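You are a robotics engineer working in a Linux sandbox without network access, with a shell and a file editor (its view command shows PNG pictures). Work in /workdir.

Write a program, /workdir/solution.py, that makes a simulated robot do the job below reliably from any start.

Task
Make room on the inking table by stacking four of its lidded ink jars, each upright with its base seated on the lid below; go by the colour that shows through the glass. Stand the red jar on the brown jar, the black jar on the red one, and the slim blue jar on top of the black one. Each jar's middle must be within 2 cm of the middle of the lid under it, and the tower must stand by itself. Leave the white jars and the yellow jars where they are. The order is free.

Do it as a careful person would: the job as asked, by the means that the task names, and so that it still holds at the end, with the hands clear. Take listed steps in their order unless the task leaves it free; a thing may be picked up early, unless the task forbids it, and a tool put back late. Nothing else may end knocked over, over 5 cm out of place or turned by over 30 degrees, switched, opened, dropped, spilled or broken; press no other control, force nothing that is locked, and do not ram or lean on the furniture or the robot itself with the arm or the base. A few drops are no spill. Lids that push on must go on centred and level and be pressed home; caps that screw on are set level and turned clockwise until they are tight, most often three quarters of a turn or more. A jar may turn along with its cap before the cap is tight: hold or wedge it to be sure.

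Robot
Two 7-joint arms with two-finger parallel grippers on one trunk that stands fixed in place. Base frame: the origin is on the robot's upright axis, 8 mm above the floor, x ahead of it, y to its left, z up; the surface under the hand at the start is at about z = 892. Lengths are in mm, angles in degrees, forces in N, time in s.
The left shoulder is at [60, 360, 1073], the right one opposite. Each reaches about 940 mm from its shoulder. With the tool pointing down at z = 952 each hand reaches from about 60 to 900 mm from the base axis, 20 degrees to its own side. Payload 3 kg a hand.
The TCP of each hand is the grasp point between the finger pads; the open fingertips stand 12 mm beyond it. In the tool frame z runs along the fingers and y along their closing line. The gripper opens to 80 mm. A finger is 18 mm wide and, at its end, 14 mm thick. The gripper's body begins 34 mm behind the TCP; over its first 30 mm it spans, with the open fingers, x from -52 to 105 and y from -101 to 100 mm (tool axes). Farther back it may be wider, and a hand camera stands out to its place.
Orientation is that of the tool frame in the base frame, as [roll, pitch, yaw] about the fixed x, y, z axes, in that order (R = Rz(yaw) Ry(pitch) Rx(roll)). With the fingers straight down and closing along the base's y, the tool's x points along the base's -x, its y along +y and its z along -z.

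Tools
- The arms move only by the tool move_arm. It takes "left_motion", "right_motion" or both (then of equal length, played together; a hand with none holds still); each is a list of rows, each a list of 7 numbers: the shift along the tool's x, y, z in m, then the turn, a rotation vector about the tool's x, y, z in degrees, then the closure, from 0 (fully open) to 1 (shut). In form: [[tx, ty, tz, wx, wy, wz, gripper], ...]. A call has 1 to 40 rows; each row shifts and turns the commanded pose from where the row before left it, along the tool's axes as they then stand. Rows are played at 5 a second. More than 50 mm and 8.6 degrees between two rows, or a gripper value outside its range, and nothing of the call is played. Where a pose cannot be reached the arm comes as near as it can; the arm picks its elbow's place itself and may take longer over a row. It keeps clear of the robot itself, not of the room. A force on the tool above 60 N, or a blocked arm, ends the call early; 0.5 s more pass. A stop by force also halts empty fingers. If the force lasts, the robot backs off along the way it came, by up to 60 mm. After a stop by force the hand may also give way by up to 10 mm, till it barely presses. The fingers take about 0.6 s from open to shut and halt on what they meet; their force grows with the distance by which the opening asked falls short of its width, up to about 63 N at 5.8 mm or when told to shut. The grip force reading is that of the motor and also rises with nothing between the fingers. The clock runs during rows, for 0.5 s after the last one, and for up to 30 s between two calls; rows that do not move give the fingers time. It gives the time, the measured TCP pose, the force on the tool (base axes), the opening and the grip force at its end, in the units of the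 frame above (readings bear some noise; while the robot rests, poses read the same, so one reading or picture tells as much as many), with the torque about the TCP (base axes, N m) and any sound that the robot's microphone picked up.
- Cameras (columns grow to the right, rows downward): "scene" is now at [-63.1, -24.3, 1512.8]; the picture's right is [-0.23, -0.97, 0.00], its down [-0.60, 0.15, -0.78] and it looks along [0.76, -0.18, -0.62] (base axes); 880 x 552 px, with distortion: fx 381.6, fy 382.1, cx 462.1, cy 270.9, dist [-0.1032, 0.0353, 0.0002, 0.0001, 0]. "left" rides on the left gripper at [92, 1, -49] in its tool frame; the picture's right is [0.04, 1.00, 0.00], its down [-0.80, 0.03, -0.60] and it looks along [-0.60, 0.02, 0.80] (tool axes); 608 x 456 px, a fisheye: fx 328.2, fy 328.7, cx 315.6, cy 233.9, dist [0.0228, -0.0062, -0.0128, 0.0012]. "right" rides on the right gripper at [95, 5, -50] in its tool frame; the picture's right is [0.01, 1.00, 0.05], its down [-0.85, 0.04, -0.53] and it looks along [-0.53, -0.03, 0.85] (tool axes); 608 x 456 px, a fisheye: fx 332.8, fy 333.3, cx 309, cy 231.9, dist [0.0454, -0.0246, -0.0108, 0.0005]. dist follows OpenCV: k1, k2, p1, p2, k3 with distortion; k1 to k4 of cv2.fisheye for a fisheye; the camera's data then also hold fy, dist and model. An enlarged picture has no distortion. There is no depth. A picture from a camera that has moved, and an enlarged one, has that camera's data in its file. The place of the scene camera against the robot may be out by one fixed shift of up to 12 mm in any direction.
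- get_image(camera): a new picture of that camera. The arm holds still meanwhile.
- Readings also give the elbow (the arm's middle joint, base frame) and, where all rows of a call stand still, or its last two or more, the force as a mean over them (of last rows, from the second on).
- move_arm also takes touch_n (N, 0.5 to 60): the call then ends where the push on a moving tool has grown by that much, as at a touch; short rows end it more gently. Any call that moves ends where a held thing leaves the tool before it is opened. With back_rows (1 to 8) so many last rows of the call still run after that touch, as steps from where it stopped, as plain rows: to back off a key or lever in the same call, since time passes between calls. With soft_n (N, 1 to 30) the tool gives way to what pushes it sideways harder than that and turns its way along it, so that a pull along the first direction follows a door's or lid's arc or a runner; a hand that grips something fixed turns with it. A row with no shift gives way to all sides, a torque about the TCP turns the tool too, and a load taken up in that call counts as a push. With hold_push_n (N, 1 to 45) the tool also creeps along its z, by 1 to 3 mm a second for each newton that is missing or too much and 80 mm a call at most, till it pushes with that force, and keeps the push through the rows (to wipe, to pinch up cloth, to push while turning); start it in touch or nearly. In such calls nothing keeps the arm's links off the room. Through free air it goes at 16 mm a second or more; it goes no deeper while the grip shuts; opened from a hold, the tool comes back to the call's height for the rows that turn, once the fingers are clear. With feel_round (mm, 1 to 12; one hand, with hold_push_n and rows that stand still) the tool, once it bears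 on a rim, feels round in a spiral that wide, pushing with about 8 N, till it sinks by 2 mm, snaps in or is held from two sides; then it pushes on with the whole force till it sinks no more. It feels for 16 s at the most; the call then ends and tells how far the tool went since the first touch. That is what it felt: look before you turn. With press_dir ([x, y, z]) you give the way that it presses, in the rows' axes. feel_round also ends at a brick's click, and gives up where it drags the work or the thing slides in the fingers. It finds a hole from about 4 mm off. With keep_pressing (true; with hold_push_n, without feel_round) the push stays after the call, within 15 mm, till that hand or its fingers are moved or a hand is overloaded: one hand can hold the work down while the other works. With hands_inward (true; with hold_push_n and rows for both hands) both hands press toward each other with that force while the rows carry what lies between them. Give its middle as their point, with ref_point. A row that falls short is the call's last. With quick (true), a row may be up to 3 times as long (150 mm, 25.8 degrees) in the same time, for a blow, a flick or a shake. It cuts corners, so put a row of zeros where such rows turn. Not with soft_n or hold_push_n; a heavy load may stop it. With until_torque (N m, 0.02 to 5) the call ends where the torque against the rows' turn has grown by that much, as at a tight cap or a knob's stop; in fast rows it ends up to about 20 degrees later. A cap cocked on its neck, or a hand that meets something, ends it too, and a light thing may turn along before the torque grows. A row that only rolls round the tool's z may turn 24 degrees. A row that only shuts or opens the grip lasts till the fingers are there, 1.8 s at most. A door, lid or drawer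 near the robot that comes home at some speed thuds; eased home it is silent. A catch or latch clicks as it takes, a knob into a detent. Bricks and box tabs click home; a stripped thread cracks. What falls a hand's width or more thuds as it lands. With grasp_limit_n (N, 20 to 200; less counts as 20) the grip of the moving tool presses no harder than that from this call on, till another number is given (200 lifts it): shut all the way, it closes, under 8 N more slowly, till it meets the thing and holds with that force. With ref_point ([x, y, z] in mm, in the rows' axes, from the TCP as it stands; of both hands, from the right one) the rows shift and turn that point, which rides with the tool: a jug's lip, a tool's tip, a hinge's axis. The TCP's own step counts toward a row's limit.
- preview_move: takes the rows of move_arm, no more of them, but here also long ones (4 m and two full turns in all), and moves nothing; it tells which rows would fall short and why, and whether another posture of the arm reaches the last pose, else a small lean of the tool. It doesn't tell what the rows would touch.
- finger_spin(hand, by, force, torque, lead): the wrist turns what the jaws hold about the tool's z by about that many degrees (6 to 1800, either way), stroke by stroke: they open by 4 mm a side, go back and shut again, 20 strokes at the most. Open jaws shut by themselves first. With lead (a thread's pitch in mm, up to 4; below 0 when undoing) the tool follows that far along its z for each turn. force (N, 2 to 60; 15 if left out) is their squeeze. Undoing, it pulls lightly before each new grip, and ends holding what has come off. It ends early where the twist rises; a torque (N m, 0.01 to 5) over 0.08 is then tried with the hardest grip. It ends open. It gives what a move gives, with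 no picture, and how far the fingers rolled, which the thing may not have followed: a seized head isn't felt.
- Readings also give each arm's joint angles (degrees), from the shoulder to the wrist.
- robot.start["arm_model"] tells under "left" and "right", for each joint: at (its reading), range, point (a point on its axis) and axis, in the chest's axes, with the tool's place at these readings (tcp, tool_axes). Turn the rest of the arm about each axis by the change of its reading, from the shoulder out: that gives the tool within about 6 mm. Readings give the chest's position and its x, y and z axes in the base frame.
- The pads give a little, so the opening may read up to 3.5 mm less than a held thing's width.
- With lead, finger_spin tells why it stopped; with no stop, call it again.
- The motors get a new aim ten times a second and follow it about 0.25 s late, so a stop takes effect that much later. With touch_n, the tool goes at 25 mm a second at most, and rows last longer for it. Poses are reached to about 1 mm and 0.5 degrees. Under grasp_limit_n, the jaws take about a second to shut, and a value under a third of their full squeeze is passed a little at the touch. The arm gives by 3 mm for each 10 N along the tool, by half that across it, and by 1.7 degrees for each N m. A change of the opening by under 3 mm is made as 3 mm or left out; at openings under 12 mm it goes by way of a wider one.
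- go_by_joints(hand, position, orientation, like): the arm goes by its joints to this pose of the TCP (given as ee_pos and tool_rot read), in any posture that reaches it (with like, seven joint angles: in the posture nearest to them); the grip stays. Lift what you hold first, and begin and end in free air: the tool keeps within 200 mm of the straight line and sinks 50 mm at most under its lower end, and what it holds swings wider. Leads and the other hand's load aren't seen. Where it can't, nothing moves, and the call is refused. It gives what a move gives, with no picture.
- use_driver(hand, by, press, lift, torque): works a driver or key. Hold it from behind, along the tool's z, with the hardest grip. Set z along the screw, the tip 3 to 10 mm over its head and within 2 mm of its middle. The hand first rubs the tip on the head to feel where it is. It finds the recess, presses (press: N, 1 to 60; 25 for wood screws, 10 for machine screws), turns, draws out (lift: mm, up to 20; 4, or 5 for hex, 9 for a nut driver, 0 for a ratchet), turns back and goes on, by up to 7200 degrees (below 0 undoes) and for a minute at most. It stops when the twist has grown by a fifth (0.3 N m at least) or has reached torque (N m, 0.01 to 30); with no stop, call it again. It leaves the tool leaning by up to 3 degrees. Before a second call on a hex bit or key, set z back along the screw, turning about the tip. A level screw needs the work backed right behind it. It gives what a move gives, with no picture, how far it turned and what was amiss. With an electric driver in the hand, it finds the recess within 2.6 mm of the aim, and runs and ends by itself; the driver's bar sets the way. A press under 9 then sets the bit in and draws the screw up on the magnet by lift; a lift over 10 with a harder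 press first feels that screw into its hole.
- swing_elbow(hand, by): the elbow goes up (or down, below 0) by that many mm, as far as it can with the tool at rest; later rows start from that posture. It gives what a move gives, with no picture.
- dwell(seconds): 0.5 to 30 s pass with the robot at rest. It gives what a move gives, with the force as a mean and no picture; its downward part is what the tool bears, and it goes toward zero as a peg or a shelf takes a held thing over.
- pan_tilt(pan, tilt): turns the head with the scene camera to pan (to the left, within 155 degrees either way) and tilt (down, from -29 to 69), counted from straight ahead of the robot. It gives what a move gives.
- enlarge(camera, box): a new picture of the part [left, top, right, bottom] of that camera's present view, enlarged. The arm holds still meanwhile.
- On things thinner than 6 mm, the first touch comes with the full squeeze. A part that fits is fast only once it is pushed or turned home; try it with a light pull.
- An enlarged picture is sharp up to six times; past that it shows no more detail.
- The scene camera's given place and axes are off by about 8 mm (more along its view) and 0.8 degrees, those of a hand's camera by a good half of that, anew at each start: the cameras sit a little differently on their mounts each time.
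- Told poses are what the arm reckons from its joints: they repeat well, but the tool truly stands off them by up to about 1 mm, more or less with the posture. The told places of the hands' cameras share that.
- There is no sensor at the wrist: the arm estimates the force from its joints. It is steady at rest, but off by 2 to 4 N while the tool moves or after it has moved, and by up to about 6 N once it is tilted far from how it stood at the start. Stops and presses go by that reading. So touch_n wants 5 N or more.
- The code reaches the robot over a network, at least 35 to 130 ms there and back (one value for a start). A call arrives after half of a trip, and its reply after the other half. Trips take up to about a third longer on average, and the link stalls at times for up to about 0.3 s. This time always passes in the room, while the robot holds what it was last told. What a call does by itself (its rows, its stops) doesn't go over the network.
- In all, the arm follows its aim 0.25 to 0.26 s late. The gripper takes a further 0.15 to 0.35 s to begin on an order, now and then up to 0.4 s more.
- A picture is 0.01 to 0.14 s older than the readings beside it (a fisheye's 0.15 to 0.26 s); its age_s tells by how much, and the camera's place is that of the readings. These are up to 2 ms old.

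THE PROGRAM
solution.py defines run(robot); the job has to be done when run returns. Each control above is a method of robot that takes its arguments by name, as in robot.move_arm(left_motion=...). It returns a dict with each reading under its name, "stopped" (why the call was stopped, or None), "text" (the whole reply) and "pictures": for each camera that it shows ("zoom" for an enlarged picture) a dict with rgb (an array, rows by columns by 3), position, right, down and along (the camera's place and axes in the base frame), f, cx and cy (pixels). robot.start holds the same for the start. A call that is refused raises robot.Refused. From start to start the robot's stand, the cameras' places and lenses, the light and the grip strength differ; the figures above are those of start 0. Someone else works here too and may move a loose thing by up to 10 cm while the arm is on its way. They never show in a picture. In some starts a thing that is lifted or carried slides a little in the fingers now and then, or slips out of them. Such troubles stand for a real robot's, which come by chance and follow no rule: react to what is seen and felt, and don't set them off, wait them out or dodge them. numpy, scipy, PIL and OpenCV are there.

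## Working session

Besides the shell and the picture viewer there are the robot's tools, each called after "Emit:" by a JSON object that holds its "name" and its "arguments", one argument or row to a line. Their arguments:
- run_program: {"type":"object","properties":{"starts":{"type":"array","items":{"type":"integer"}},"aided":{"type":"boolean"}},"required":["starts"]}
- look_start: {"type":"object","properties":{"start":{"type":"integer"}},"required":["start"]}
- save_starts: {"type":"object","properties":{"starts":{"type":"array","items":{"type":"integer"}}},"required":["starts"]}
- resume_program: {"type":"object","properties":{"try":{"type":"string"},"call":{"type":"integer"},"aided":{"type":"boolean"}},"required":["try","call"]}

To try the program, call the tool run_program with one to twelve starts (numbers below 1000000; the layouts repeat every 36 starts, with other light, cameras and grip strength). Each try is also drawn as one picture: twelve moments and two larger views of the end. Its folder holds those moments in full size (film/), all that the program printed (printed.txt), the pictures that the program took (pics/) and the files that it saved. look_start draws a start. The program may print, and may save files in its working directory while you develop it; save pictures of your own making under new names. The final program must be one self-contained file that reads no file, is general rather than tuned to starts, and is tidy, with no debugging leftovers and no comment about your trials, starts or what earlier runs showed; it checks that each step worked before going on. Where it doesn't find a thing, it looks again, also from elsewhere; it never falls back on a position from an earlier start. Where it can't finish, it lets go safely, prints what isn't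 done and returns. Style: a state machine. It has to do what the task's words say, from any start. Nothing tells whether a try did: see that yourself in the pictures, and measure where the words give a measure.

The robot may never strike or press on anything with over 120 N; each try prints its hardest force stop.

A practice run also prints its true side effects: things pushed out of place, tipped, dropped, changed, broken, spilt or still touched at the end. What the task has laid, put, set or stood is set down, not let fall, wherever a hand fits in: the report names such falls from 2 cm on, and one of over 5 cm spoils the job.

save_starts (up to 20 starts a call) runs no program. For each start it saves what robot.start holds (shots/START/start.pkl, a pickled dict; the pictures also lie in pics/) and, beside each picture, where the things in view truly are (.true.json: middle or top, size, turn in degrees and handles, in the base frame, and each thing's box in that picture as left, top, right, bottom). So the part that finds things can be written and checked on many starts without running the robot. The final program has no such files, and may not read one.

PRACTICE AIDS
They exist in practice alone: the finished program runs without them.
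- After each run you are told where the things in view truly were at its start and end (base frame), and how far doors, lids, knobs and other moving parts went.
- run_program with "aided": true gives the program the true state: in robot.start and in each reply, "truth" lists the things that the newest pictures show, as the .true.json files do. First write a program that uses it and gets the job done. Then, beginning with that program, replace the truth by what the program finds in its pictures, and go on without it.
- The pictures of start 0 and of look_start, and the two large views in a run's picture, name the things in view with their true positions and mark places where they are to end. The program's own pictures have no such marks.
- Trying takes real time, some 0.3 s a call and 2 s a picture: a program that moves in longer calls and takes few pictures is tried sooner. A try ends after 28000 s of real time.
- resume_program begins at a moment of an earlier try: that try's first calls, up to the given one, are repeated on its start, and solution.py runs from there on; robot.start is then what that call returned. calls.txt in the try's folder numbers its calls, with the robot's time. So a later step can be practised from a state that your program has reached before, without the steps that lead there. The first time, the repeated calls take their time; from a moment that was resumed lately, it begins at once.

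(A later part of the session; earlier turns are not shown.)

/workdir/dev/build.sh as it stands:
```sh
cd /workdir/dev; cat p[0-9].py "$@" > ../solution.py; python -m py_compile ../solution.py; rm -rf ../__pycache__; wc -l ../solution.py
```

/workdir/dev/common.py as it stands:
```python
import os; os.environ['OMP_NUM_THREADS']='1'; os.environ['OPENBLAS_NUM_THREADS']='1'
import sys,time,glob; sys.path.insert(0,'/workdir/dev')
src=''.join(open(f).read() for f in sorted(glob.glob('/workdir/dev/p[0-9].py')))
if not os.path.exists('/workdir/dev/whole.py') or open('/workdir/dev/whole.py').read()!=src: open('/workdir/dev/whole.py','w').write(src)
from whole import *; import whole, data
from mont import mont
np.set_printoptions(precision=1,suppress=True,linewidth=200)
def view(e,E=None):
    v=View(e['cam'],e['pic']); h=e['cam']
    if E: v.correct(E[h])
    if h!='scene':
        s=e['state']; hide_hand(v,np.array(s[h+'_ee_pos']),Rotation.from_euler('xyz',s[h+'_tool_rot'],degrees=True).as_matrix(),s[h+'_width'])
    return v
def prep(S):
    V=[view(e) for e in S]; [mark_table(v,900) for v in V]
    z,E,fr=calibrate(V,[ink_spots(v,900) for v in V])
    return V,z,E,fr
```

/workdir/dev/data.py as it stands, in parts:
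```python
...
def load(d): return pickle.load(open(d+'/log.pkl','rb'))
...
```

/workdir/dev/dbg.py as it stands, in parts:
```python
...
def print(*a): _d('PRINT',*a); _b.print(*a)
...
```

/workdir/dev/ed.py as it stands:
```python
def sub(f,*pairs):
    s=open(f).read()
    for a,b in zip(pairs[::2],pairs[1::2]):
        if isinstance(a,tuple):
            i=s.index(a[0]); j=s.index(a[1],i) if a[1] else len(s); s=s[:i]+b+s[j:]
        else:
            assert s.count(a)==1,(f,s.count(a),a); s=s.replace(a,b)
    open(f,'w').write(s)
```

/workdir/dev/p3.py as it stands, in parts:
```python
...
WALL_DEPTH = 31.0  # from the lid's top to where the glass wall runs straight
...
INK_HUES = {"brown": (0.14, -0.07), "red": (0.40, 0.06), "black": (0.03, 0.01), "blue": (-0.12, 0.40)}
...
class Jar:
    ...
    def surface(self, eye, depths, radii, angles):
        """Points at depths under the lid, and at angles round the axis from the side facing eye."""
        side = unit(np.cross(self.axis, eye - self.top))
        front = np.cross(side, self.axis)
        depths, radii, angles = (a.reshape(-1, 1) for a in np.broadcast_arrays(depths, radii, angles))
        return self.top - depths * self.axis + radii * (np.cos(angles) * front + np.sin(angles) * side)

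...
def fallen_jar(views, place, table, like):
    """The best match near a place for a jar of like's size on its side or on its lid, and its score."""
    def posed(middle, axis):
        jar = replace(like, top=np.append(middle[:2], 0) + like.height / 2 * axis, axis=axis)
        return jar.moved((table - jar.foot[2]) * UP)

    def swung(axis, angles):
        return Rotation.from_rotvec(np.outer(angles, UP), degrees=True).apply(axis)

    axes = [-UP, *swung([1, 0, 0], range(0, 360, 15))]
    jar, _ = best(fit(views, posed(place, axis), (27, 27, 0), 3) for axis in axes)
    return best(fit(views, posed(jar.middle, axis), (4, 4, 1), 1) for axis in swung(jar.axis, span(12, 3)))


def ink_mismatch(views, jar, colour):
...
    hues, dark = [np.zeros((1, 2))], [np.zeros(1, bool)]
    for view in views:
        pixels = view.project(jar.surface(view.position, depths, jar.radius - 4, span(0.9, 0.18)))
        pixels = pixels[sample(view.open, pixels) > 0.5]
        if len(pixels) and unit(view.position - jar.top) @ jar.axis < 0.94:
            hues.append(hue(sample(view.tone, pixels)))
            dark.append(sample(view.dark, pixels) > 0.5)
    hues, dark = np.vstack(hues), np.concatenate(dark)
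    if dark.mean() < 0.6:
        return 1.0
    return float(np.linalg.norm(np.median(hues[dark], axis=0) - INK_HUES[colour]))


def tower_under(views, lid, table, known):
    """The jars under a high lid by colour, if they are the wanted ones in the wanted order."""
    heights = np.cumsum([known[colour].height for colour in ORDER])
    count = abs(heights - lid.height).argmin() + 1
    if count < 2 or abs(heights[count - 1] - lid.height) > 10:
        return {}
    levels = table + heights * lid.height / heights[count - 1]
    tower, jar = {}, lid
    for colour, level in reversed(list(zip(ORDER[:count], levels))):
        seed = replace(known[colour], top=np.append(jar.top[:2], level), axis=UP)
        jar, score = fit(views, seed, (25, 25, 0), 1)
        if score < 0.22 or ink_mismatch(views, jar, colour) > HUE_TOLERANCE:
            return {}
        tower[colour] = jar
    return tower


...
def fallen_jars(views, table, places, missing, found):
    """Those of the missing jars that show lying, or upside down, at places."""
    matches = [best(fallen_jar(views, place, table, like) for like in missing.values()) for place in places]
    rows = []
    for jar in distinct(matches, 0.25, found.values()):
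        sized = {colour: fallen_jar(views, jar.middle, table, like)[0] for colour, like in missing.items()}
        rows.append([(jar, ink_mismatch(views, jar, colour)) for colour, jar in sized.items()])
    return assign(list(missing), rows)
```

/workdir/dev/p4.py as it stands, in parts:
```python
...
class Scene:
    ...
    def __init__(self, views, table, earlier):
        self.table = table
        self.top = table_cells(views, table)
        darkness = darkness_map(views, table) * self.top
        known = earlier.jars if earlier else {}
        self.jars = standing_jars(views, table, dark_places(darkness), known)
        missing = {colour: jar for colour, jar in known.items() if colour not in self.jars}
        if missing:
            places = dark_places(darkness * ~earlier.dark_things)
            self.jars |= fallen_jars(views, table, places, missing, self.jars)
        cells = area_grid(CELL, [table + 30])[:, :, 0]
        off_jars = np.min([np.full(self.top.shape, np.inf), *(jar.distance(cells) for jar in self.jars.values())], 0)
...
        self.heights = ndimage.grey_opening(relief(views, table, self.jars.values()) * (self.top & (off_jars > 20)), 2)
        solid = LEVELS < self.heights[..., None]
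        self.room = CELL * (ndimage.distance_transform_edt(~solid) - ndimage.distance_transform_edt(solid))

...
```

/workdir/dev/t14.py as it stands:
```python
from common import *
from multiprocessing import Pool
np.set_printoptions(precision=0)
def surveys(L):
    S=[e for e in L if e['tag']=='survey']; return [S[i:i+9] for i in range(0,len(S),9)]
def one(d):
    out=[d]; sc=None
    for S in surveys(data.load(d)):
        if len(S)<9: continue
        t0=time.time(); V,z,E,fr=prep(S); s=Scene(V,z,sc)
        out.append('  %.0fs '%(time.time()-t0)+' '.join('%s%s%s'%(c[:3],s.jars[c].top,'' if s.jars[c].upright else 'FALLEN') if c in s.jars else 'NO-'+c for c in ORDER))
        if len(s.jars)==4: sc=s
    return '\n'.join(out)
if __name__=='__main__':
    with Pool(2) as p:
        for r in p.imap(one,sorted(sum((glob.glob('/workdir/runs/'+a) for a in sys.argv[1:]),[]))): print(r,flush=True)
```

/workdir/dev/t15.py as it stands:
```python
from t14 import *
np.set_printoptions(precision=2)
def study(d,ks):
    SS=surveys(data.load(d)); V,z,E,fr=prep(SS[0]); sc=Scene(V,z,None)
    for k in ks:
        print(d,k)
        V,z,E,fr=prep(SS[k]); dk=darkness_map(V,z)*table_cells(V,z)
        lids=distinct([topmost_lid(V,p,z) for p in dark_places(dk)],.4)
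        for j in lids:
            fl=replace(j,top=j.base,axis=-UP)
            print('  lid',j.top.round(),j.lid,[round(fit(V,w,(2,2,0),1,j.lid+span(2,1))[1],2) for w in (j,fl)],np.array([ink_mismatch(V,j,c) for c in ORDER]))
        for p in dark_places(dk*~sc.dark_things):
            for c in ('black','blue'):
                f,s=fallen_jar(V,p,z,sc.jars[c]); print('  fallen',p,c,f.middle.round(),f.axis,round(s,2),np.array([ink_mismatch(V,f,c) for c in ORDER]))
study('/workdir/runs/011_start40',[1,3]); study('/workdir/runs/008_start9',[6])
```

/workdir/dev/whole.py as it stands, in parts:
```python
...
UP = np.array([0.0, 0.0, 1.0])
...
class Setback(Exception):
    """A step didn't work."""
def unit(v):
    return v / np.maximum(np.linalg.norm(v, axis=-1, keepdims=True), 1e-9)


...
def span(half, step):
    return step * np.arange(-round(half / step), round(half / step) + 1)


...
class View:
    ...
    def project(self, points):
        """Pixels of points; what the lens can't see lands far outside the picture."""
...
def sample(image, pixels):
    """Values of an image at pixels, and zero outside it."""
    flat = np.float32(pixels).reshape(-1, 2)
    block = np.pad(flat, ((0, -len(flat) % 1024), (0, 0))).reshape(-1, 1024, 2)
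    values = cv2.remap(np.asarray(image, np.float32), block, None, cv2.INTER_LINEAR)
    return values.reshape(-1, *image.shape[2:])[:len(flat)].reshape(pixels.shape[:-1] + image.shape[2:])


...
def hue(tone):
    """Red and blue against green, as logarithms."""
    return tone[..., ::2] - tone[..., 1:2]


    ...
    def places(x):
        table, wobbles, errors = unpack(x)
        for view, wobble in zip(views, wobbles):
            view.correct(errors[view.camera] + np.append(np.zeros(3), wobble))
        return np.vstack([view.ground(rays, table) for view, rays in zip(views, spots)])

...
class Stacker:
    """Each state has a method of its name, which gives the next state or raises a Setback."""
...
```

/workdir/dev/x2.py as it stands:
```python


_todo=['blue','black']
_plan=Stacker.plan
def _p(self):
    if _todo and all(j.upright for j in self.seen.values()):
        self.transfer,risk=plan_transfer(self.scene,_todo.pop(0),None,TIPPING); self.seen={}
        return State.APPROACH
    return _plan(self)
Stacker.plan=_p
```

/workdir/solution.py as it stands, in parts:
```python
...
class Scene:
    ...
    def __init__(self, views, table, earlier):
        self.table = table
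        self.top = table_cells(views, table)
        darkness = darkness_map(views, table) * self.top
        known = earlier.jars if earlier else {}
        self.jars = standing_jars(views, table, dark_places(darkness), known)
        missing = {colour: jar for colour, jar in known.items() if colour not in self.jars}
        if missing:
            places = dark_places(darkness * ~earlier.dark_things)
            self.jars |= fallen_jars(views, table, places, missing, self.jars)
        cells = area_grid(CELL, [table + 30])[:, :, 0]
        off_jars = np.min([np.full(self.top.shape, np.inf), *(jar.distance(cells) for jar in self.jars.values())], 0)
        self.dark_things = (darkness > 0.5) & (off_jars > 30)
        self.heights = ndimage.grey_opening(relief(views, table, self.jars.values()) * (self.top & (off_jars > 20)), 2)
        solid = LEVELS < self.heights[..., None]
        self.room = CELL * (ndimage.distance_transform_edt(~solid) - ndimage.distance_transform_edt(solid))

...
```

View /workdir/dev/m0.png

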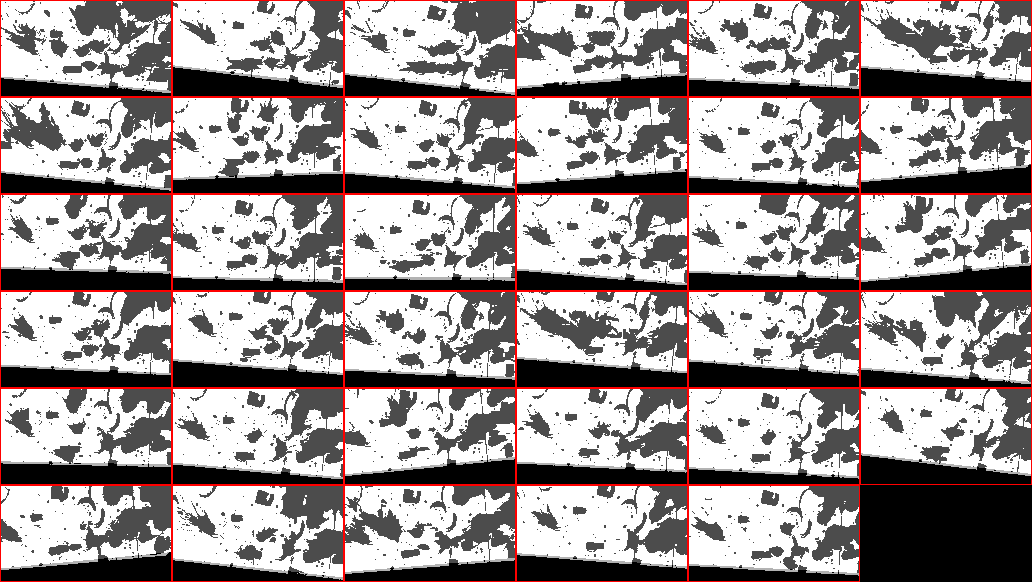

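```bash
cd /workdir/dev; cat > e1.py <<'EOF'
from ed import sub
sub('p3.py',('def ink_mismatch(views, jar, colour):','        pixels = view.project(jar.surface(view.position, depths'),
'''def ink_mismatch(views, jar, colour):
    """How far the hue that shows through the glass, over or under the label, is from a colour."""
    depths = (WALL_DEPTH if jar.upright else jar.height - 3) - np.array([[8], [6], [4]])
    hues, dark = [np.zeros((1, 2))], [np.zeros(1, bool)]
    for view in views:
''')
sub('p4.py','self.dark_things = (darkness > 0.5) & (off_jars > 30)','self.dark_things = (darkness > 0.55) & (off_jars > 30)')
EOF
python e1.py; python t15.py
```

```text
/workdir/runs/011_start40 1
  lid [610. -31. 963.] 25.0 [0.62, 0.49] [0.24 0.06 0.31 0.57]
  lid [ 785. -106.  968.] 25.0 [0.65, 0.53] [0.15 0.41 0.04 0.43]
  lid [ 615. -188.  963.] 25.5 [0.62, 0.52] [0.07 0.36 0.1  0.52]
  lid [ 578. -583.  953.] 25.0 [0.51, 0.48] [1. 1. 1. 1.]
  lid [ 759.  455. 1153.] 19.5 [0.36, 0.24] [1. 1. 1. 1.]
  fallen [612. -24.] black [608. -32. 936.] [ 0.  0. -1.] 0.5 [0.14 0.38 0.01 0.42]
  fallen [612. -24.] blue [608. -29. 939.] [ 0.  0. -1.] 0.38 [0.15 0.23 0.16 0.44]
  fallen [ 780. -104.] black [ 785. -108.  936.] [ 0.  0. -1.] 0.54 [0.32 0.59 0.22 0.45]
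  fallen [ 780. -104.] blue [ 782. -106.  939.] [ 0.  0. -1.] 0.51 [0.21 0.46 0.09 0.39]
  fallen [ 612. -184.] black [ 614. -190.  936.] [ 0.  0. -1.] 0.52 [0.23 0.5  0.13 0.45]
  fallen [ 612. -184.] blue [ 615. -189.  939.] [ 0.  0. -1.] 0.38 [1. 1. 1. 1.]
  fallen [ 484. -136.] black [ 509. -131.  931.] [-0.87 -0.5   0.  ] 0.28 [0.65 0.8  0.51 0.22]
  fallen [ 484. -136.] blue [ 513. -128.  927.] [-0.87 -0.5   0.  ] 0.51 [1. 1. 1. 1.]
/workdir/runs/011_start40 3
  lid [ 785. -106.  969.] 25.0 [0.65, 0.53] [0.16 0.41 0.04 0.43]
  lid [611. -32. 964.] 25.0 [0.63, 0.5] [0.21 0.09 0.28 0.55]
  lid [ 616. -189.  964.] 25.5 [0.63, 0.53] [0.06 0.35 0.1  0.52]
  lid [ 579. -583.  952.] 25.5 [0.53, 0.49] [1. 1. 1. 1.]
  fallen [612. -24.] black [608. -33. 938.] [ 0.  0. -1.] 0.53 [0.13 0.37 0.01 0.43]
  fallen [612. -24.] blue [608. -30. 941.] [ 0.  0. -1.] 0.36 [0.15 0.22 0.16 0.44]
  fallen [ 780. -104.] black [ 785. -107.  938.] [ 0.  0. -1.] 0.54 [0.31 0.58 0.21 0.45]
  fallen [ 780. -104.] blue [ 784. -105.  941.] [ 0.  0. -1.] 0.49 [0.22 0.46 0.09 0.39]
  fallen [ 612. -184.] black [ 615. -189.  938.] [ 0.  0. -1.] 0.53 [0.21 0.48 0.12 0.45]
  fallen [ 612. -184.] blue [ 614. -191.  941.] [ 0.  0. -1.] 0.38 [1. 1. 1. 1.]
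  fallen [ 492. -144.] black [ 510. -131.  932.] [-0.84 -0.54  0.  ] 0.26 [1. 1. 1. 1.]
  fallen [ 492. -144.] blue [ 514. -128.  928.] [-0.87 -0.5   0.  ] 0.49 [1. 1. 1. 1.]
/workdir/runs/008_start9 6
  lid [ 672. -252. 1026.] 25.0 [0.58, 0.45] [0.3  0.03 0.39 0.65]
  fallen [ 676. -248.] black [ 672. -254.  938.] [ 0.  0. -1.] 0.45 [0.14 0.4  0.05 0.45]
  fallen [ 676. -248.] blue [ 671. -250.  943.] [ 0.  0. -1.] 0.35 [0.47 0.2  0.57 0.81]
  fallen [ 684. -384.] black [ 699. -393.  933.] [-0.98 -0.21  0.  ] 0.26 [1. 1. 1. 1.]
  fallen [ 684. -384.] blue [ 702. -391.  930.] [-0.99 -0.16  0.  ] 0.19 [1. 1. 1. 1.]
```

```bash
cd /workdir/dev; cat > e1.py <<'EOF'
from ed import sub
sub('p3.py',('def ink_mismatch(views, jar, colour):','\n\ndef tower_under'),
'''def ink_mismatch(views, jar, colour):
    """How far the hue that shows through the glass is from a colour.

    An upright jar is judged at its shoulder, which the label leaves free.
    """
    deepest, least = (WALL_DEPTH - 3, 0.6) if jar.upright else (jar.height - 6, 0.25)
    depths = np.arange(WALL_DEPTH - 8, deepest, 2)[:, None]
    hues, dark = [np.zeros((1, 2))], [np.zeros(1, bool)]
    for view in views:
        pixels = view.project(jar.surface(view.position, depths, jar.radius - 4, span(0.9, 0.18)))
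        pixels = pixels[sample(view.open, pixels) > 0.5]
        if len(pixels) and abs(unit(view.position - jar.top) @ jar.axis) < 0.94:
            hues.append(hue(sample(view.tone, pixels)))
            dark.append(sample(view.dark, pixels) > 0.5)
    hues, dark = np.vstack(hues), np.concatenate(dark)
    if dark.mean() < least:
        return 1.0
    return float(np.linalg.norm(np.median(hues[dark], axis=0) - INK_HUES[colour]))
''')
EOF
python e1.py; python t15.py | grep -v "0.  0. -1"; python t14.py 011_start40 008_start9
```

```text
/workdir/runs/011_start40 1
  lid [610. -31. 963.] 25.0 [0.62, 0.49] [0.24 0.06 0.31 0.57]
  lid [ 785. -106.  968.] 25.0 [0.65, 0.53] [0.15 0.41 0.04 0.43]
  lid [ 615. -188.  963.] 25.5 [0.62, 0.52] [0.07 0.36 0.1  0.52]
  lid [ 578. -583.  953.] 25.0 [0.51, 0.48] [1. 1. 1. 1.]
  lid [ 759.  455. 1153.] 19.5 [0.36, 0.24] [1. 1. 1. 1.]
  fallen [ 484. -136.] black [ 509. -131.  931.] [-0.87 -0.5   0.  ] 0.28 [0.55 0.7  0.42 0.15]
  fallen [ 484. -136.] blue [ 513. -128.  927.] [-0.87 -0.5   0.  ] 0.51 [0.59 0.75 0.46 0.19]
/workdir/runs/011_start40 3
  lid [ 785. -106.  969.] 25.0 [0.65, 0.53] [0.16 0.41 0.04 0.43]
  lid [611. -32. 964.] 25.0 [0.63, 0.5] [0.21 0.09 0.28 0.55]
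  lid [ 616. -189.  964.] 25.5 [0.63, 0.53] [0.06 0.35 0.1  0.52]
  lid [ 579. -583.  952.] 25.5 [0.53, 0.49] [1. 1. 1. 1.]
  fallen [ 492. -144.] black [ 510. -131.  932.] [-0.84 -0.54  0.  ] 0.26 [0.55 0.7  0.42 0.16]
  fallen [ 492. -144.] blue [ 514. -128.  928.] [-0.87 -0.5   0.  ] 0.49 [0.6  0.75 0.46 0.19]
/workdir/runs/008_start9 6
  lid [ 672. -252. 1026.] 25.0 [0.58, 0.45] [0.3  0.03 0.39 0.65]
  fallen [ 684. -384.] black [ 699. -393.  933.] [-0.98 -0.21  0.  ] 0.26 [0.11 0.32 0.05 0.43]
  fallen [ 684. -384.] blue [ 702. -391.  930.] [-0.99 -0.16  0.  ] 0.19 [0.1  0.32 0.05 0.44]
/workdir/runs/008_start9
  7s bro[ 673. -256.  966.] red[677. -96. 965.] bla[ 828. -158.  969.] blu[787.  -4. 980.]
  6s bro[ 673. -258.  967.] red[ 672. -258. 1028.] bla[ 828. -158.  971.] blu[787.  -4. 982.]
  5s bro[ 674. -258.  966.] red[ 672. -258. 1027.] bla[ 670. -257. 1093.] blu[787.  -4. 980.]
  4s bro[ 674. -258.  966.] red[ 672. -258. 1028.] bla[ 670. -257. 1094.] blu[ 658. -247. 1171.]
  7s bro[ 671. -254.  966.] red[ 670. -253. 1027.] NO-black NO-blue
  8s bro[ 672. -253.  966.] red[ 671. -253. 1026.] bla[ 725. -384.  935.]FALLEN NO-blue
  8s bro[ 672. -253.  965.] red[ 672. -252. 1026.] bla[ 668. -400.  933.]FALLEN NO-blue
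  8s bro[ 672. -254.  966.] red[ 671. -253. 1027.] bla[ 668. -400.  934.]FALLEN NO-blue
  8s bro[ 672. -253.  965.] red[ 672. -252. 1026.] bla[ 668. -399.  935.]FALLEN NO-blue
  8s bro[ 672. -253.  965.] red[ 671. -252. 1026.] bla[ 667. -400.  933.]FALLEN NO-blue
  7s bro[ 672. -254.  964.] red[ 671. -253. 1025.] NO-black NO-blue
  7s bro[ 672. -254.  965.] red[ 672. -253. 1025.] NO-black NO-blue
  8s bro[ 672. -253.  965.] red[ 671. -252. 1026.] bla[ 668. -400.  933.]FALLEN NO-blue
/workdir/runs/011_start40
  9s bro[ 616. -189.  963.] red[610. -32. 963.] bla[ 785. -107.  968.] blu[725.  53. 978.]
  12s bro[ 615. -188.  963.] red[610. -31. 963.] bla[ 785. -106.  968.] blu[ 480. -147.  927.]FALLEN
  13s bro[ 616. -189.  962.] red[610. -31. 963.] bla[ 785. -106.  968.] blu[ 480. -146.  927.]FALLEN
  12s bro[ 616. -189.  964.] red[611. -32. 964.] bla[ 785. -106.  969.] blu[ 481. -147.  928.]FALLEN
  13s bro[ 614. -188.  964.] red[610. -31. 964.] bla[ 784. -107.  969.] blu[ 480. -147.  928.]FALLEN
  12s bro[ 615. -188.  965.] red[611. -32. 964.] bla[ 784. -106.  969.] blu[ 480. -146.  928.]FALLEN
  12s bro[ 616. -189.  963.] red[610. -31. 963.] bla[ 785. -106.  968.] blu[ 481. -147.  927.]FALLEN
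  13s bro[ 615. -189.  963.] red[610. -32. 963.] bla[ 784. -106.  968.] blu[ 480. -147.  927.]FALLEN
  11s bro[ 616. -189.  963.] red[610. -32. 964.] bla[ 785. -106.  968.] blu[ 480. -146.  928.]FALLEN
  11s bro[ 616. -189.  963.] red[610. -32. 962.] bla[ 785. -106.  968.] blu[ 481. -147.  927.]FALLEN
```

```bash
cd /workdir/dev; cat > e1.py <<'EOF'
from ed import sub
sub('p3.py','''    """The best match near a place for a jar of like's size on its side or on its lid, and its score."""''',
'''    """The best match near a place for a jar of like's size, resting on any face, and its score."""''',
'axes = [-UP, *swung','axes = [UP, -UP, *swung',
'"""Those of the missing jars that show lying, or upside down, at places."""','"""Those of the missing jars that show at places, whichever way up."""')
EOF
python e1.py; cat > t18.py <<'EOF'
from t14 import *
for S in surveys(data.load('/workdir/runs/011_start40'))[:6]:
    print([np.array(e['state'][e['cam']+'_elbow']) for e in S[0:8:2]],np.array(S[8]['state']['left_elbow']))
    print('    ',[np.array(e['state'][e['cam']+'_elbow']) for e in S[1:8:2]],np.array(S[8]['state']['right_elbow']))
EOF
python t18.py | sed 's/array//g'; sh build.sh dbg.py x2.py
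```

```text
[([  36.,  351., 1399.]), ([ 183.,  319., 1373.]), ([ 261.,  335., 1329.]), ([ -90.,  334., 1362.])] [ -90.  334. 1362.]
     [([  35., -348., 1398.]), ([ 184., -319., 1372.]), ([ 259., -337., 1331.]), ([ -85., -329., 1364.])] [ -85. -329. 1364.]
[([  38.,  354., 1399.]), ([ 181.,  318., 1373.]), ([ 258.,  333., 1331.]), ([ -90.,  346., 1363.])] [ -90.  346. 1363.]
     [([  23., -298., 1391.]), ([ 191., -337., 1371.]), ([ 268., -365., 1325.]), ([ -42., -231., 1355.])] [ -61. -264. 1361.]
[([  59.,  320., 1397.]), ([ 221.,  322., 1355.]), ([ 265.,  354., 1327.]), ([ -54.,  244., 1356.])] [ -77.  291. 1362.]
     [([  48., -260., 1384.]), ([ 244., -354., 1343.]), ([ 287., -392., 1305.]), ([ -56., -566., 1298.])] [ -95. -457. 1344.]
[([  -5.,  244., 1371.]), ([ 158.,  343., 1384.]), ([ 252.,  393., 1335.]), ([ -17.,  196., 1345.])] [ -63.  264. 1360.]
     [([  55., -451., 1387.]), ([ 147., -311., 1384.]), ([ 236., -278., 1336.]), ([ -66., -547., 1309.])] [ -95. -452. 1345.]
[([  20.,  232., 1371.]), ([ 210.,  370., 1363.]), ([ 285.,  396., 1307.]), ([ -57.,  563., 1300.])] [ -96.  439. 1348.]
     [([  81., -432., 1391.]), ([ 168., -278., 1370.]), ([ 259., -280., 1319.]), ([ -66., -550., 1307.])] [ -96. -454. 1344.]
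[([  95.,  394., 1396.]), ([ 197.,  255., 1351.]), ([ 251.,  277., 1324.]), ([ -67.,  548., 1308.])] [ -97.  450. 1345.]
     [([  97., -401., 1395.]), ([ 196., -254., 1350.]), ([ 251., -273., 1323.]), ([ -65., -548., 1309.])] [ -95. -451. 1346.]
1204 ../solution.py
```

Emit:
{"name": "run_program", "arguments": {
  "starts": [40],
  "aided": true
}}

```text
start 40: the program ran to its end; ended at 508 s after 274 calls; force stops 0; side effects: none; picture: runs/012_start40/film.png
truly, at the start (base frame, mm): ink jar middle [610.0, -32.0, 931.0], turned -2.0 degrees; ink jar middle [615.0, -188.0, 931.0], turned -3.0 degrees; ink jar middle [784.0, -106.0, 933.0], turned -1.0 degrees; ink jar middle [724.0, 53.0, 938.0], turned -5.0 degrees; lid middle [615.0, -188.0, 957.0], turned -3.0 degrees; lid middle [576.0, -351.0, 967.0], turned 10.0 degrees; ink jar middle [576.0, -351.0, 936.0], turned 10.0 degrees; lid middle [610.0, -32.0, 957.0], turned -2.0 degrees; lid middle [643.0, -395.0, 962.0], turned -24.0 degrees; ink jar middle [643.0, -395.0, 933.0], turned -24.0 degrees; lid middle [724.0, 53.0, 972.0], turned -5.0 degrees; lid middle [784.0, -106.0, 962.0], turned -1.0 degrees; lid middle [758.0, 455.0, 1143.0], turned -56.0 degrees; drawing ink bottle middle [758.0, 455.0, 1025.0], turned -56.0 degrees; lid middle [578.0, -581.0, 947.0], turned 23.0 degrees; water spray bottle trigger middle [876.0, -441.0, 1082.0], turned to -0.0 degrees (shut 0.0, open 20.0)
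truly, at the end (base frame, mm): ink jar middle [617.0, -190.0, 992.0], turned -31.0 degrees; ink jar middle [615.0, -188.0, 931.0], turned -3.0 degrees; ink jar middle [616.0, -189.0, 1056.0], turned 138.0 degrees; ink jar middle [615.0, -190.0, 1128.0], turned 179.0 degrees; lid middle [615.0, -190.0, 1161.0], turned 179.0 degrees; lid middle [616.0, -189.0, 1085.0], turned 138.0 degrees; lid middle [576.0, -351.0, 967.0], turned 10.0 degrees; lid middle [758.0, 455.0, 1143.0], turned -56.0 degrees; lid middle [617.0, -190.0, 1018.0], turned -31.0 degrees; lid middle [643.0, -395.0, 962.0], turned -24.0 degrees; ink jar middle [576.0, -351.0, 936.0], turned 10.0 degrees; lid middle [578.0, -581.0, 947.0], turned 23.0 degrees
truly, parts that move: water spray bottle trigger turns from 0 (shut) to 20 (open) degrees: -0 at the start, -0 to -0 on the way, -0 at the end
Done: the red jar stands on the brown one, 0 mm off its middle.
Done: the black jar stands on the red one, 1 mm off its middle.
Done: the blue jar stands on the black one, 1 mm off its middle.
```

```bash
cd /workdir/runs/012_start40; grep -E "plan_tr|fallen|lower|slide|fit" dbg.txt | sed 's/array//g' | cut -c1-230
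```

```text
   plan_transfer -> (Transfer(colour='blue', onto=None, seat=([ 540. , -104. ,  902.6]), hand='right', pick=([724.8,  53. , 947. ,  75. ,  10. ]), place=([503.5, -82.9, 940.4, 150. , -62. ])), np.float64(0.0940319458313913))
   fit 0.58 [-1.  0.  0.]
   slide [0. 0. 0.] like 0.86 0.86
   slide [ 0.4 -0.2 -1.4] like 0.78 0.77
   lower -> -3.0052933474016754
   slide [0. 0. 0.] like -0.10 -0.10
   fallen_jars -> {'blue': [489.4 -74.2 926.8] [-8.7  5.   0. ] r21.5 h75.4}
   plan_transfer -> (Transfer(colour='blue', onto=None, seat=([732. ,   8. , 902.5]), hand='left', pick=([526.6, -95.7, 926.8, -30. ,  20. ]), place=([729.4,  -1.7, 941.1,  75. , -52. ])), np.float64(0.7310656571524754))
   plan_transfer -> (Transfer(colour='blue', onto=None, seat=([732. ,   8. , 902.5]), hand='left', pick=([526.6, -95.7, 926.8, -30. ,  20. ]), place=([732. ,  40.4, 927.7, -90. ,  20. ])), np.float64(0.7310656571524754))
   fit 0.56 [1. 0. 0.]
   slide [-5.5  3.1 -0.2] like 0.39 0.01
   slide [-0.3 -1.   3. ] like 0.34 -0.02
   lower -> 1.0477904687485307
   slide [-0.5 -1.8  2.4] like 0.70 0.00
   plan_transfer -> (Transfer(colour='black', onto=None, seat=([524. ,   0. , 902.9]), hand='right', pick=([ 784.4, -106.2,  939. ,  105. ,   15. ]), place=([490.8,   8.9, 941.9, 165. , -57. ])), np.float64(0.12259580108642816))
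   fit 0.53 [-2.  3.  0.]
   slide [0. 0. 0.] like 0.68 0.68
   slide [0. 0. 0.] like 0.83 0.83
   lower -> -2.8590210509045164
   slide [-2.1 -1.5 -2.5] like 0.33 0.20
   fallen_jars -> {'black': [465.6  14.4 931.2] [-9.7  2.6  0. ] r25.0 h65.0}
   plan_transfer -> (Transfer(colour='black', onto=None, seat=([732. ,  96. , 901.8]), hand='left', pick=([507.1,   3.3, 931.2, -15. ,  20. ]), place=([728.6,  90.1, 931.8,  60. , -52. ])), np.float64(0.05901074149975526))
   fit 0.55 [1. 0. 0.]
   slide [0. 0. 0.] like 0.00 0.00
   slide [0. 0. 0.] like 0.00 0.00
   lower -> 0.588143832624155
   slide [0. 0. 0.] like 0.00 0.00
   plan_transfer -> (Transfer(colour='red', onto='brown', seat=([ 615. , -188.6,  963.1]), hand='left', pick=([609.8, -31.6, 932.4, -15. ,  10. ]), place=([ 615. , -188.6,  993. ,  -45. ,   10. ])), np.float64(0.135109133658943))
   fit 0.61 [3. 0. 0.]
   slide [0. 0. 0.] like 0.78 0.78
   slide [0. 0. 0.] like 0.59 0.59
   fit 0.57 [2. 0. 0.]
   lower -> -0.058367201827650206
   slide [0. 0. 0.] like 0.83 0.83
   plan_transfer -> (Transfer(colour='black', onto='red', seat=([ 616.4, -189.4, 1025.3]), hand='left', pick=([707.6,  59.8, 938.7, -75. ,  15. ]), place=([ 616.4, -189.4, 1061.5,  -75. ,   15. ])), np.float64(0.12259398227564883)
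   fit 0.47 [ 2. -4.  0.]
   slide [0. 0. 0.] like 0.65 0.65
   slide [0. 0. 0.] like 0.62 0.62
   fit 0.52 [2. 0. 0.]
   lower -> 0.2101338581244363
   slide [0. 0. 0.] like 0.93 0.93
   plan_transfer -> (Transfer(colour='blue', onto='black', seat=([ 616.2, -188.4, 1091.3]), hand='right', pick=([723.2, -26.8, 943.8,  45. ,   0. ]), place=([ 616.2, -188.4, 1132.6,   45. ,    0. ])), np.float64(0.1229710056979363
   fit 0.62 [1. 1. 0.]
   slide [0. 0. 0.] like 0.69 0.69
   slide [0. 0. 0.] like 0.68 0.68
   fit 0.58 [1. 0. 0.]
   lower -> 1.2597516291300508
   slide [0. 0. 0.] like 0.79 0.79
```

View /workdir/runs/012_start40/film.png

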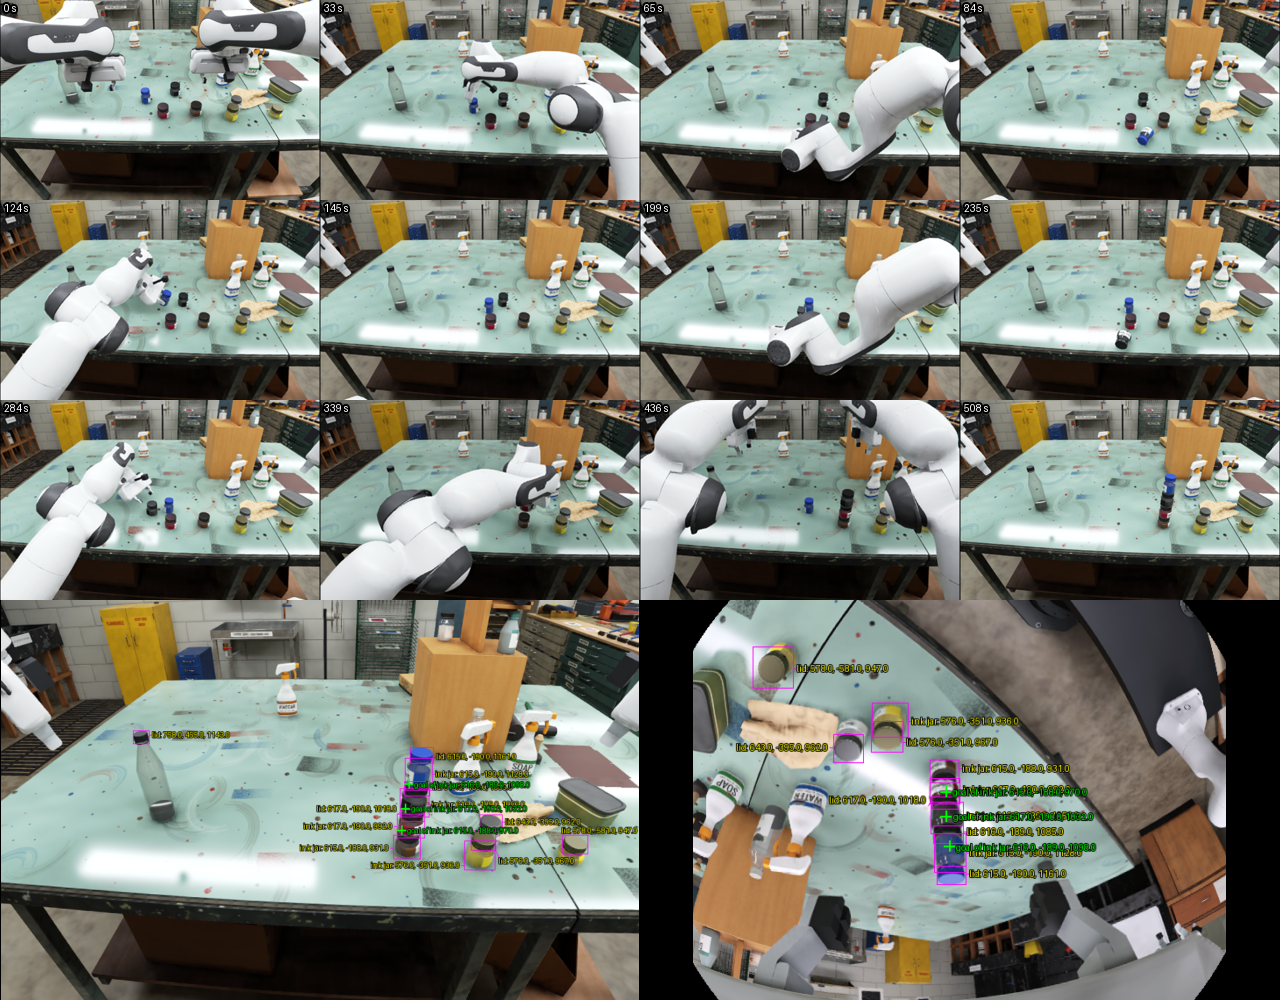

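```bash
cd /workdir/dev; cat > x3.py <<'EOF'


_off={'brown':np.array([9.,-10,0]),'black':np.array([-8.,11,0])}; _deny=['red']
_conf=Stacker.confirm
def _cf(self,view,colour):
    r=_conf(self,view,colour)
    if self.load is not None:
        if colour in _deny: _deny.remove(colour); raise Setback('test')
        r=r+_off.pop(colour,0)
    return r
Stacker.confirm=_cf
EOF
sh build.sh dbg.py x3.py
```

```text
1205 ../solution.py
```

Emit:
{"name": "run_program", "arguments": {
  "starts": [49,50],
  "aided": true
}}

```text
start 49: the program ran to its end; ended at 408 s after 230 calls; force stops 0; side effects: none; picture: runs/013_start49/film.png
truly, at the start (base frame, mm): ink jar middle [614.0, 43.0, 935.0], turned 3.0 degrees; ink jar middle [622.0, -132.0, 935.0], turned -4.0 degrees; ink jar middle [776.0, -24.0, 937.0], turned 3.0 degrees; ink jar middle [736.0, 114.0, 942.0], turned -17.0 degrees; lid middle [752.0, 540.0, 1134.0], turned 25.0 degrees; lid middle [584.0, -280.0, 971.0], turned 12.0 degrees; lid middle [736.0, 114.0, 976.0], turned -17.0 degrees; drawing ink bottle middle [752.0, 540.0, 1022.0], turned 25.0 degrees; lid middle [622.0, -132.0, 961.0], turned -4.0 degrees; ink jar middle [584.0, -280.0, 940.0], turned 12.0 degrees; lid middle [653.0, -322.0, 966.0], turned -23.0 degrees; lid middle [614.0, 43.0, 961.0], turned 3.0 degrees; ink jar middle [653.0, -322.0, 937.0], turned -23.0 degrees; lid middle [594.0, -510.0, 951.0], turned 24.0 degrees; lid middle [776.0, -24.0, 966.0], turned 3.0 degrees; ink jar middle [594.0, -510.0, 930.0], turned 24.0 degrees
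truly, at the end (base frame, mm): ink jar middle [621.0, -132.0, 996.0], turned -11.0 degrees; ink jar middle [622.0, -132.0, 935.0], turned -4.0 degrees; ink jar middle [621.0, -131.0, 1060.0], turned 10.0 degrees; ink jar middle [612.0, -119.0, 1132.0], turned -20.0 degrees; lid middle [612.0, -119.0, 1165.0], turned -20.0 degrees; lid middle [584.0, -280.0, 971.0], turned 12.0 degrees; lid middle [621.0, -131.0, 1089.0], turned 10.0 degrees; lid middle [752.0, 540.0, 1134.0], turned 25.0 degrees; lid middle [594.0, -510.0, 951.0], turned 24.0 degrees; lid middle [653.0, -322.0, 966.0], turned -23.0 degrees; ink jar middle [584.0, -280.0, 940.0], turned 12.0 degrees
truly, parts that move: water spray bottle trigger turns from 0 (shut) to 20 (open) degrees: -0 at the start, -0 to -0 on the way, -0 at the end
CARRY: the red jar has slipped
SET_DOWN: test
Done: the red jar stands on the brown one, 1 mm off its middle.
Done: the black jar stands on the red one, 0 mm off its middle.
Done: the blue jar stands on the black one, 16 mm off its middle.

start 50: the program ran to its end; ended at 870 s after 472 calls; force stops 0; side effects: none; picture: runs/013_start50/film.png
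truly, at the start (base frame, mm): ink jar middle [607.0, 2.0, 920.0], turned -12.0 degrees; ink jar middle [616.0, -168.0, 920.0], turned -23.0 degrees; ink jar middle [765.0, -74.0, 923.0], turned -9.0 degrees; ink jar middle [721.0, 70.0, 928.0], turned 4.0 degrees; lid middle [591.0, -332.0, 956.0], turned 12.0 degrees; foil roll middle [555.0, 218.0, 951.0], turned 108.0 degrees; lid middle [660.0, -373.0, 951.0], turned -22.0 degrees; water spray bottle trigger middle [838.0, -347.0, 1072.0], turned to -0.0 degrees (shut 0.0, open 20.0); lid middle [721.0, 70.0, 961.0], turned 4.0 degrees; ink jar middle [591.0, -332.0, 925.0], turned 12.0 degrees; lid middle [616.0, -168.0, 946.0], turned -23.0 degrees; ink jar middle [660.0, -373.0, 923.0], turned -22.0 degrees; lid middle [607.0, 2.0, 946.0], turned -12.0 degrees; lid middle [746.0, 496.0, 1103.0], turned 37.0 degrees; lid middle [603.0, -562.0, 936.0], turned 25.0 degrees; water spray bottle middle [862.0, -328.0, 1004.0], turned 38.0 degrees
truly, at the end (base frame, mm): ink jar middle [614.0, -166.0, 982.0], turned -30.0 degrees; ink jar middle [616.0, -168.0, 920.0], turned -23.0 degrees; ink jar middle [613.0, -166.0, 1046.0], turned -10.0 degrees; ink jar middle [605.0, -154.0, 1117.0], turned 4.0 degrees; lid middle [605.0, -154.0, 1151.0], turned 4.0 degrees; lid middle [613.0, -166.0, 1074.0], turned -10.0 degrees; lid middle [591.0, -332.0, 956.0], turned 12.0 degrees; lid middle [746.0, 496.0, 1103.0], turned 37.0 degrees; foil roll middle [555.0, 218.0, 951.0], turned 108.0 degrees; lid middle [614.0, -166.0, 1008.0], turned -30.0 degrees; lid middle [660.0, -373.0, 951.0], turned -22.0 degrees; ink jar middle [591.0, -332.0, 925.0], turned 12.0 degrees
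truly, parts that move: water spray bottle trigger turns from 0 (shut) to 20 (open) degrees: -0 at the start, -0 to -0 on the way, -0 at the end
SET_DOWN: the red jar isn't where it was
SET_DOWN: test
SET_DOWN: the red jar isn't where it was
SET_DOWN: the red jar isn't where it was
SET_DOWN: the red jar isn't where it was
SET_DOWN: the red jar isn't where it was
SET_DOWN: the red jar isn't where it was
SET_DOWN: the red jar isn't where it was
Done: the red jar stands on the brown one, 3 mm off its middle.
Done: the black jar stands on the red one, 1 mm off its middle.
Done: the blue jar stands on the black one, 14 mm off its middle.
```

```bash
cd /workdir/runs/013_start50; grep -E "plan_tr|PRINT|fit|STATE (set_down|centre)|pic|slide" dbg.txt | sed 's/array//g' | awk '/STATE set_down/{n=4} /plan_tr/{print} n>0{print;n--}' | cut -c1-220 | head -40; cd ../013_start49;  grep -B8 -A12 "has slipped" dbg.txt | cut -c1-200
```

```text
   plan_transfer -> (Transfer(colour='red', onto='brown', seat=([ 615.4, -168. ,  952.8]), hand='right', pick=([607. ,   1.2, 919.8,  60. ,   5. ]), place=([ 615.4, -168. ,  980.4,   45. ,    5. ])), np.float64(0.1578569
STATE set_down 50.0
   pic 12 right [([616.0, -168.0, 1020.0], 0), ([616.0, -168.0, 920.0], 0), ([765.0, -74.0, 923.0], 0), ([721.0, 70.0, 928.0], 0)]
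   slide [0. 0. 0.] like 0.80 0.80
   fit 0.49 [0. 1. 0.]
   plan_transfer -> (Transfer(colour='red', onto='brown', seat=([ 615. , -169. ,  952.9]), hand='right', pick=([ 624. , -178. ,  982.7,   45. ,  -10. ]), place=([ 615. , -169. ,  982.3,   45. ,  -10. ])), np.float64(0.14
   plan_transfer -> (Transfer(colour='black', onto='red', seat=([ 613. , -166.8, 1013.2]), hand='right', pick=([765. , -75.8, 924.8,  75. ,  -5. ]), place=([ 613. , -166.8, 1046.8,   75. ,   -5. ])), np.float64(0.1578365
STATE set_down 173.6
   pic 40 right [([614.0, -166.0, 982.0], 0), ([616.0, -168.0, 920.0], 0), ([614.0, -162.0, 1082.0], 0), ([721.0, 70.0, 928.0], 0)]
   slide [ 0.2  0.9 -1.1] like 0.62 0.61
   fit 0.53 [ -5. -16.   0.]
   plan_transfer -> (Transfer(colour='black', onto='red', seat=([ 613.4, -166.8, 1014.3]), hand='right', pick=([765. , -75. , 925.9,  60. ,   5. ]), place=([ 613.4, -166.8, 1047.9,   60. ,    5. ])), np.float64(0.1601370
STATE set_down 248.5
   pic 55 right [([614.0, -166.0, 982.0], 0), ([616.0, -168.0, 920.0], 0), ([613.0, -166.0, 1082.0], 0), ([721.0, 70.0, 928.0], 0)]
   slide [0. 0. 0.] like 0.63 0.63
   fit 0.47 [0. 0. 0.]
   plan_transfer -> (Transfer(colour='black', onto='red', seat=([ 613.2, -167.8, 1014.7]), hand='right', pick=([762. , -73.6, 926.3,  60. ,  -5. ]), place=([ 613.2, -167.8, 1048.3,   60. ,   -5. ])), np.float64(0.1594398
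STATE set_down 324.1
   pic 70 right [([614.0, -166.0, 982.0], 0), ([616.0, -168.0, 920.0], 0), ([615.0, -162.0, 1084.0], 0), ([721.0, 70.0, 928.0], 0)]
   slide [ 0.5  0.8 -1.1] like 0.62 0.60
   fit 0.55 [ -6. -10.   0.]
   plan_transfer -> (Transfer(colour='black', onto='red', seat=([ 613.2, -167. , 1014. ]), hand='right', pick=([762. , -72.8, 924.8,  60. ,  -5. ]), place=([ 613.2, -167. , 1046.8,   60. ,   -5. ])), np.float64(0.1595038
STATE set_down 397.1
   pic 85 right [([614.0, -166.0, 982.0], 0), ([616.0, -168.0, 920.0], 0), ([616.0, -162.0, 1082.0], 0), ([721.0, 70.0, 928.0], 0)]
   slide [-0.5 -0.8  1.1] like 0.59 0.54
   fit 0.51 [-5. -9.  0.]
   plan_transfer -> (Transfer(colour='black', onto='red', seat=([ 613.2, -166.8, 1015.1]), hand='right', pick=([762.8, -74.2, 925.9,  60. ,  -5. ]), place=([ 613.2, -166.8, 1047.9,   60. ,   -5. ])), np.float64(0.1593297
STATE set_down 470.9
   pic 100 right [([614.0, -166.0, 982.0], 0), ([616.0, -168.0, 920.0], 0), ([616.0, -162.0, 1083.0], 0), ([721.0, 70.0, 928.0], 0)]
   slide [0. 0. 0.] like 0.76 0.76
   fit 0.54 [ -5. -10.   0.]
   plan_transfer -> (Transfer(colour='black', onto='red', seat=([ 613.2, -166.8, 1014.1]), hand='right', pick=([763.6, -73.4, 924.9,  75. ,  -5. ]), place=([ 613.2, -166.8, 1046.9,   75. ,   -5. ])), np.float64(0.1578364
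STATE set_down 545.9
   pic 115 right [([614.0, -166.0, 982.0], 0), ([616.0, -168.0, 920.0], 0), ([614.0, -161.0, 1081.0], 0), ([721.0, 70.0, 928.0], 0)]
   slide [0. 0. 0.] like 0.71 0.71
   fit 0.5 [ -3. -12.   0.]
   plan_transfer -> (Transfer(colour='black', onto='red', seat=([ 613. , -166.8, 1014.7]), hand='right', pick=([764.2, -72. , 925.5,  75. ,  -5. ]), place=([ 613. , -166.8, 1047.5,   75. ,   -5. ])), np.float64(0.1578371
STATE set_down 620.2
   pic 130 right [([614.0, -166.0, 982.0], 0), ([616.0, -168.0, 920.0], 0), ([614.0, -162.0, 1082.0], 0), ([721.0, 70.0, 928.0], 0)]
   slide [0. 0. 0.] like 0.76 0.76
   fit 0.61 [ 2. -1.  0.]
   confirm -> [ 0.3 -0.2  0. ]
    38.6 left 36 [616.1  43.3 934.2 -30.1   5. ] F [-1.8, 0.7, -0.4] w 79.9 0.0 elb [30.  51.2 -8.3] stopped in row 30 (left hand): the force on the tool changed by as muc 
    39.8 left 3 [615.3  43.2 936.7 -29.6   5.2] F [-1.4, 0.7, -0.9] w 79.9 0.1 elb [29.4 51.7 -7.5]  
    41.6 left 4 [615.3  44.1 936.7 -29.6   5.3] F [-1.3, 0.7, -0.6] w 59.2 30.2 elb [29.7 51.3 -7.9]  
   pic 10 left [([614.0, 44.0, 935.0], 0), ([622.0, -132.0, 935.0], 0), ([776.0, -24.0, 937.0], 0), ([736.0, 114.0, 942.0], 0)]
STATE carry 41.6
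    43.0 left 5 [615.5  43.5 991.8 -30.1   5.1] F [-2.4, -0.6, -1.5] w 35.0 0.0 elb [25.9 43.3 -5.7] stopped in row 5 (left hand): the held thing left the tool; the comman 
PRINT CARRY: the red jar has slipped
STATE put_back 43.0
    44.4 left 4 [615.5  43.3 991.9 -30.    5.1] F [-1.9, -0.2, -1.4] w 0.0 23.9 elb [24.7 43.1 -5.8]  
STATE withdraw 44.4
    46.5 left 4 [615.5  43.3 991.9 -30.    5.1] F [-2.0, -0.2, -1.4] w 4.1 0.0 elb [24.7 43.1 -5.8]  
    47.9 left 4 [615.5  43.3 991.9 -30.    5.1] F [-2.1, -0.3, -1.4] w 8.0 0.1 elb [24.7 43.1 -5.8]  
    49.5 left 4 [615.5  43.3 991.9 -30.    5.1] F [-1.9, -0.2, -1.4] w 14.0 0.1 elb [24.7 43.1 -5.8]  
    51.7 left 4 [615.5  43.3 991.9 -30.    5.1] F [-2.0, -0.2, -1.4] w 79.9 0.1 elb [24.7 43.1 -5.8]  
    53.3 left 5 [ 614.9   43.7 1049.9  -30.     5.1] F [-0.8, 1.3, -0.9] w 79.9 0.1 elb [20.5 34.2 -3.3]  
    57.4 left 17 [ 401.9  401.4 1319.2  -42.    18. ] F [-1.9, 0.4, -1.1] w 79.9 0.0 elb [-3.4 18.  -0.1]  
STATE survey 57.4
   calibrate -> (906.9297089871422, {'left': array([-2.4, -0.4, -7.4, -0.2, -0.3, -0.1]), 'right': array([-0.7,  1.9, -4.5,  0.1, -0.1,  0.2]), 'scene': array([ 10.1,  -6.2, -10.7,  -0.4,   0.7,   0.2
   standing_jars -> {'black': [777.2 -23.4 971.9]  r25.0 h65.0, 'blue': [737.  114.8 983.1]  r21.5 h76.2, 'red': [612.8  42.  967.3]  r25.5 h60.4, 'brown': [ 622.2 -131.8  967.5]  r25.5 h60.6}
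```

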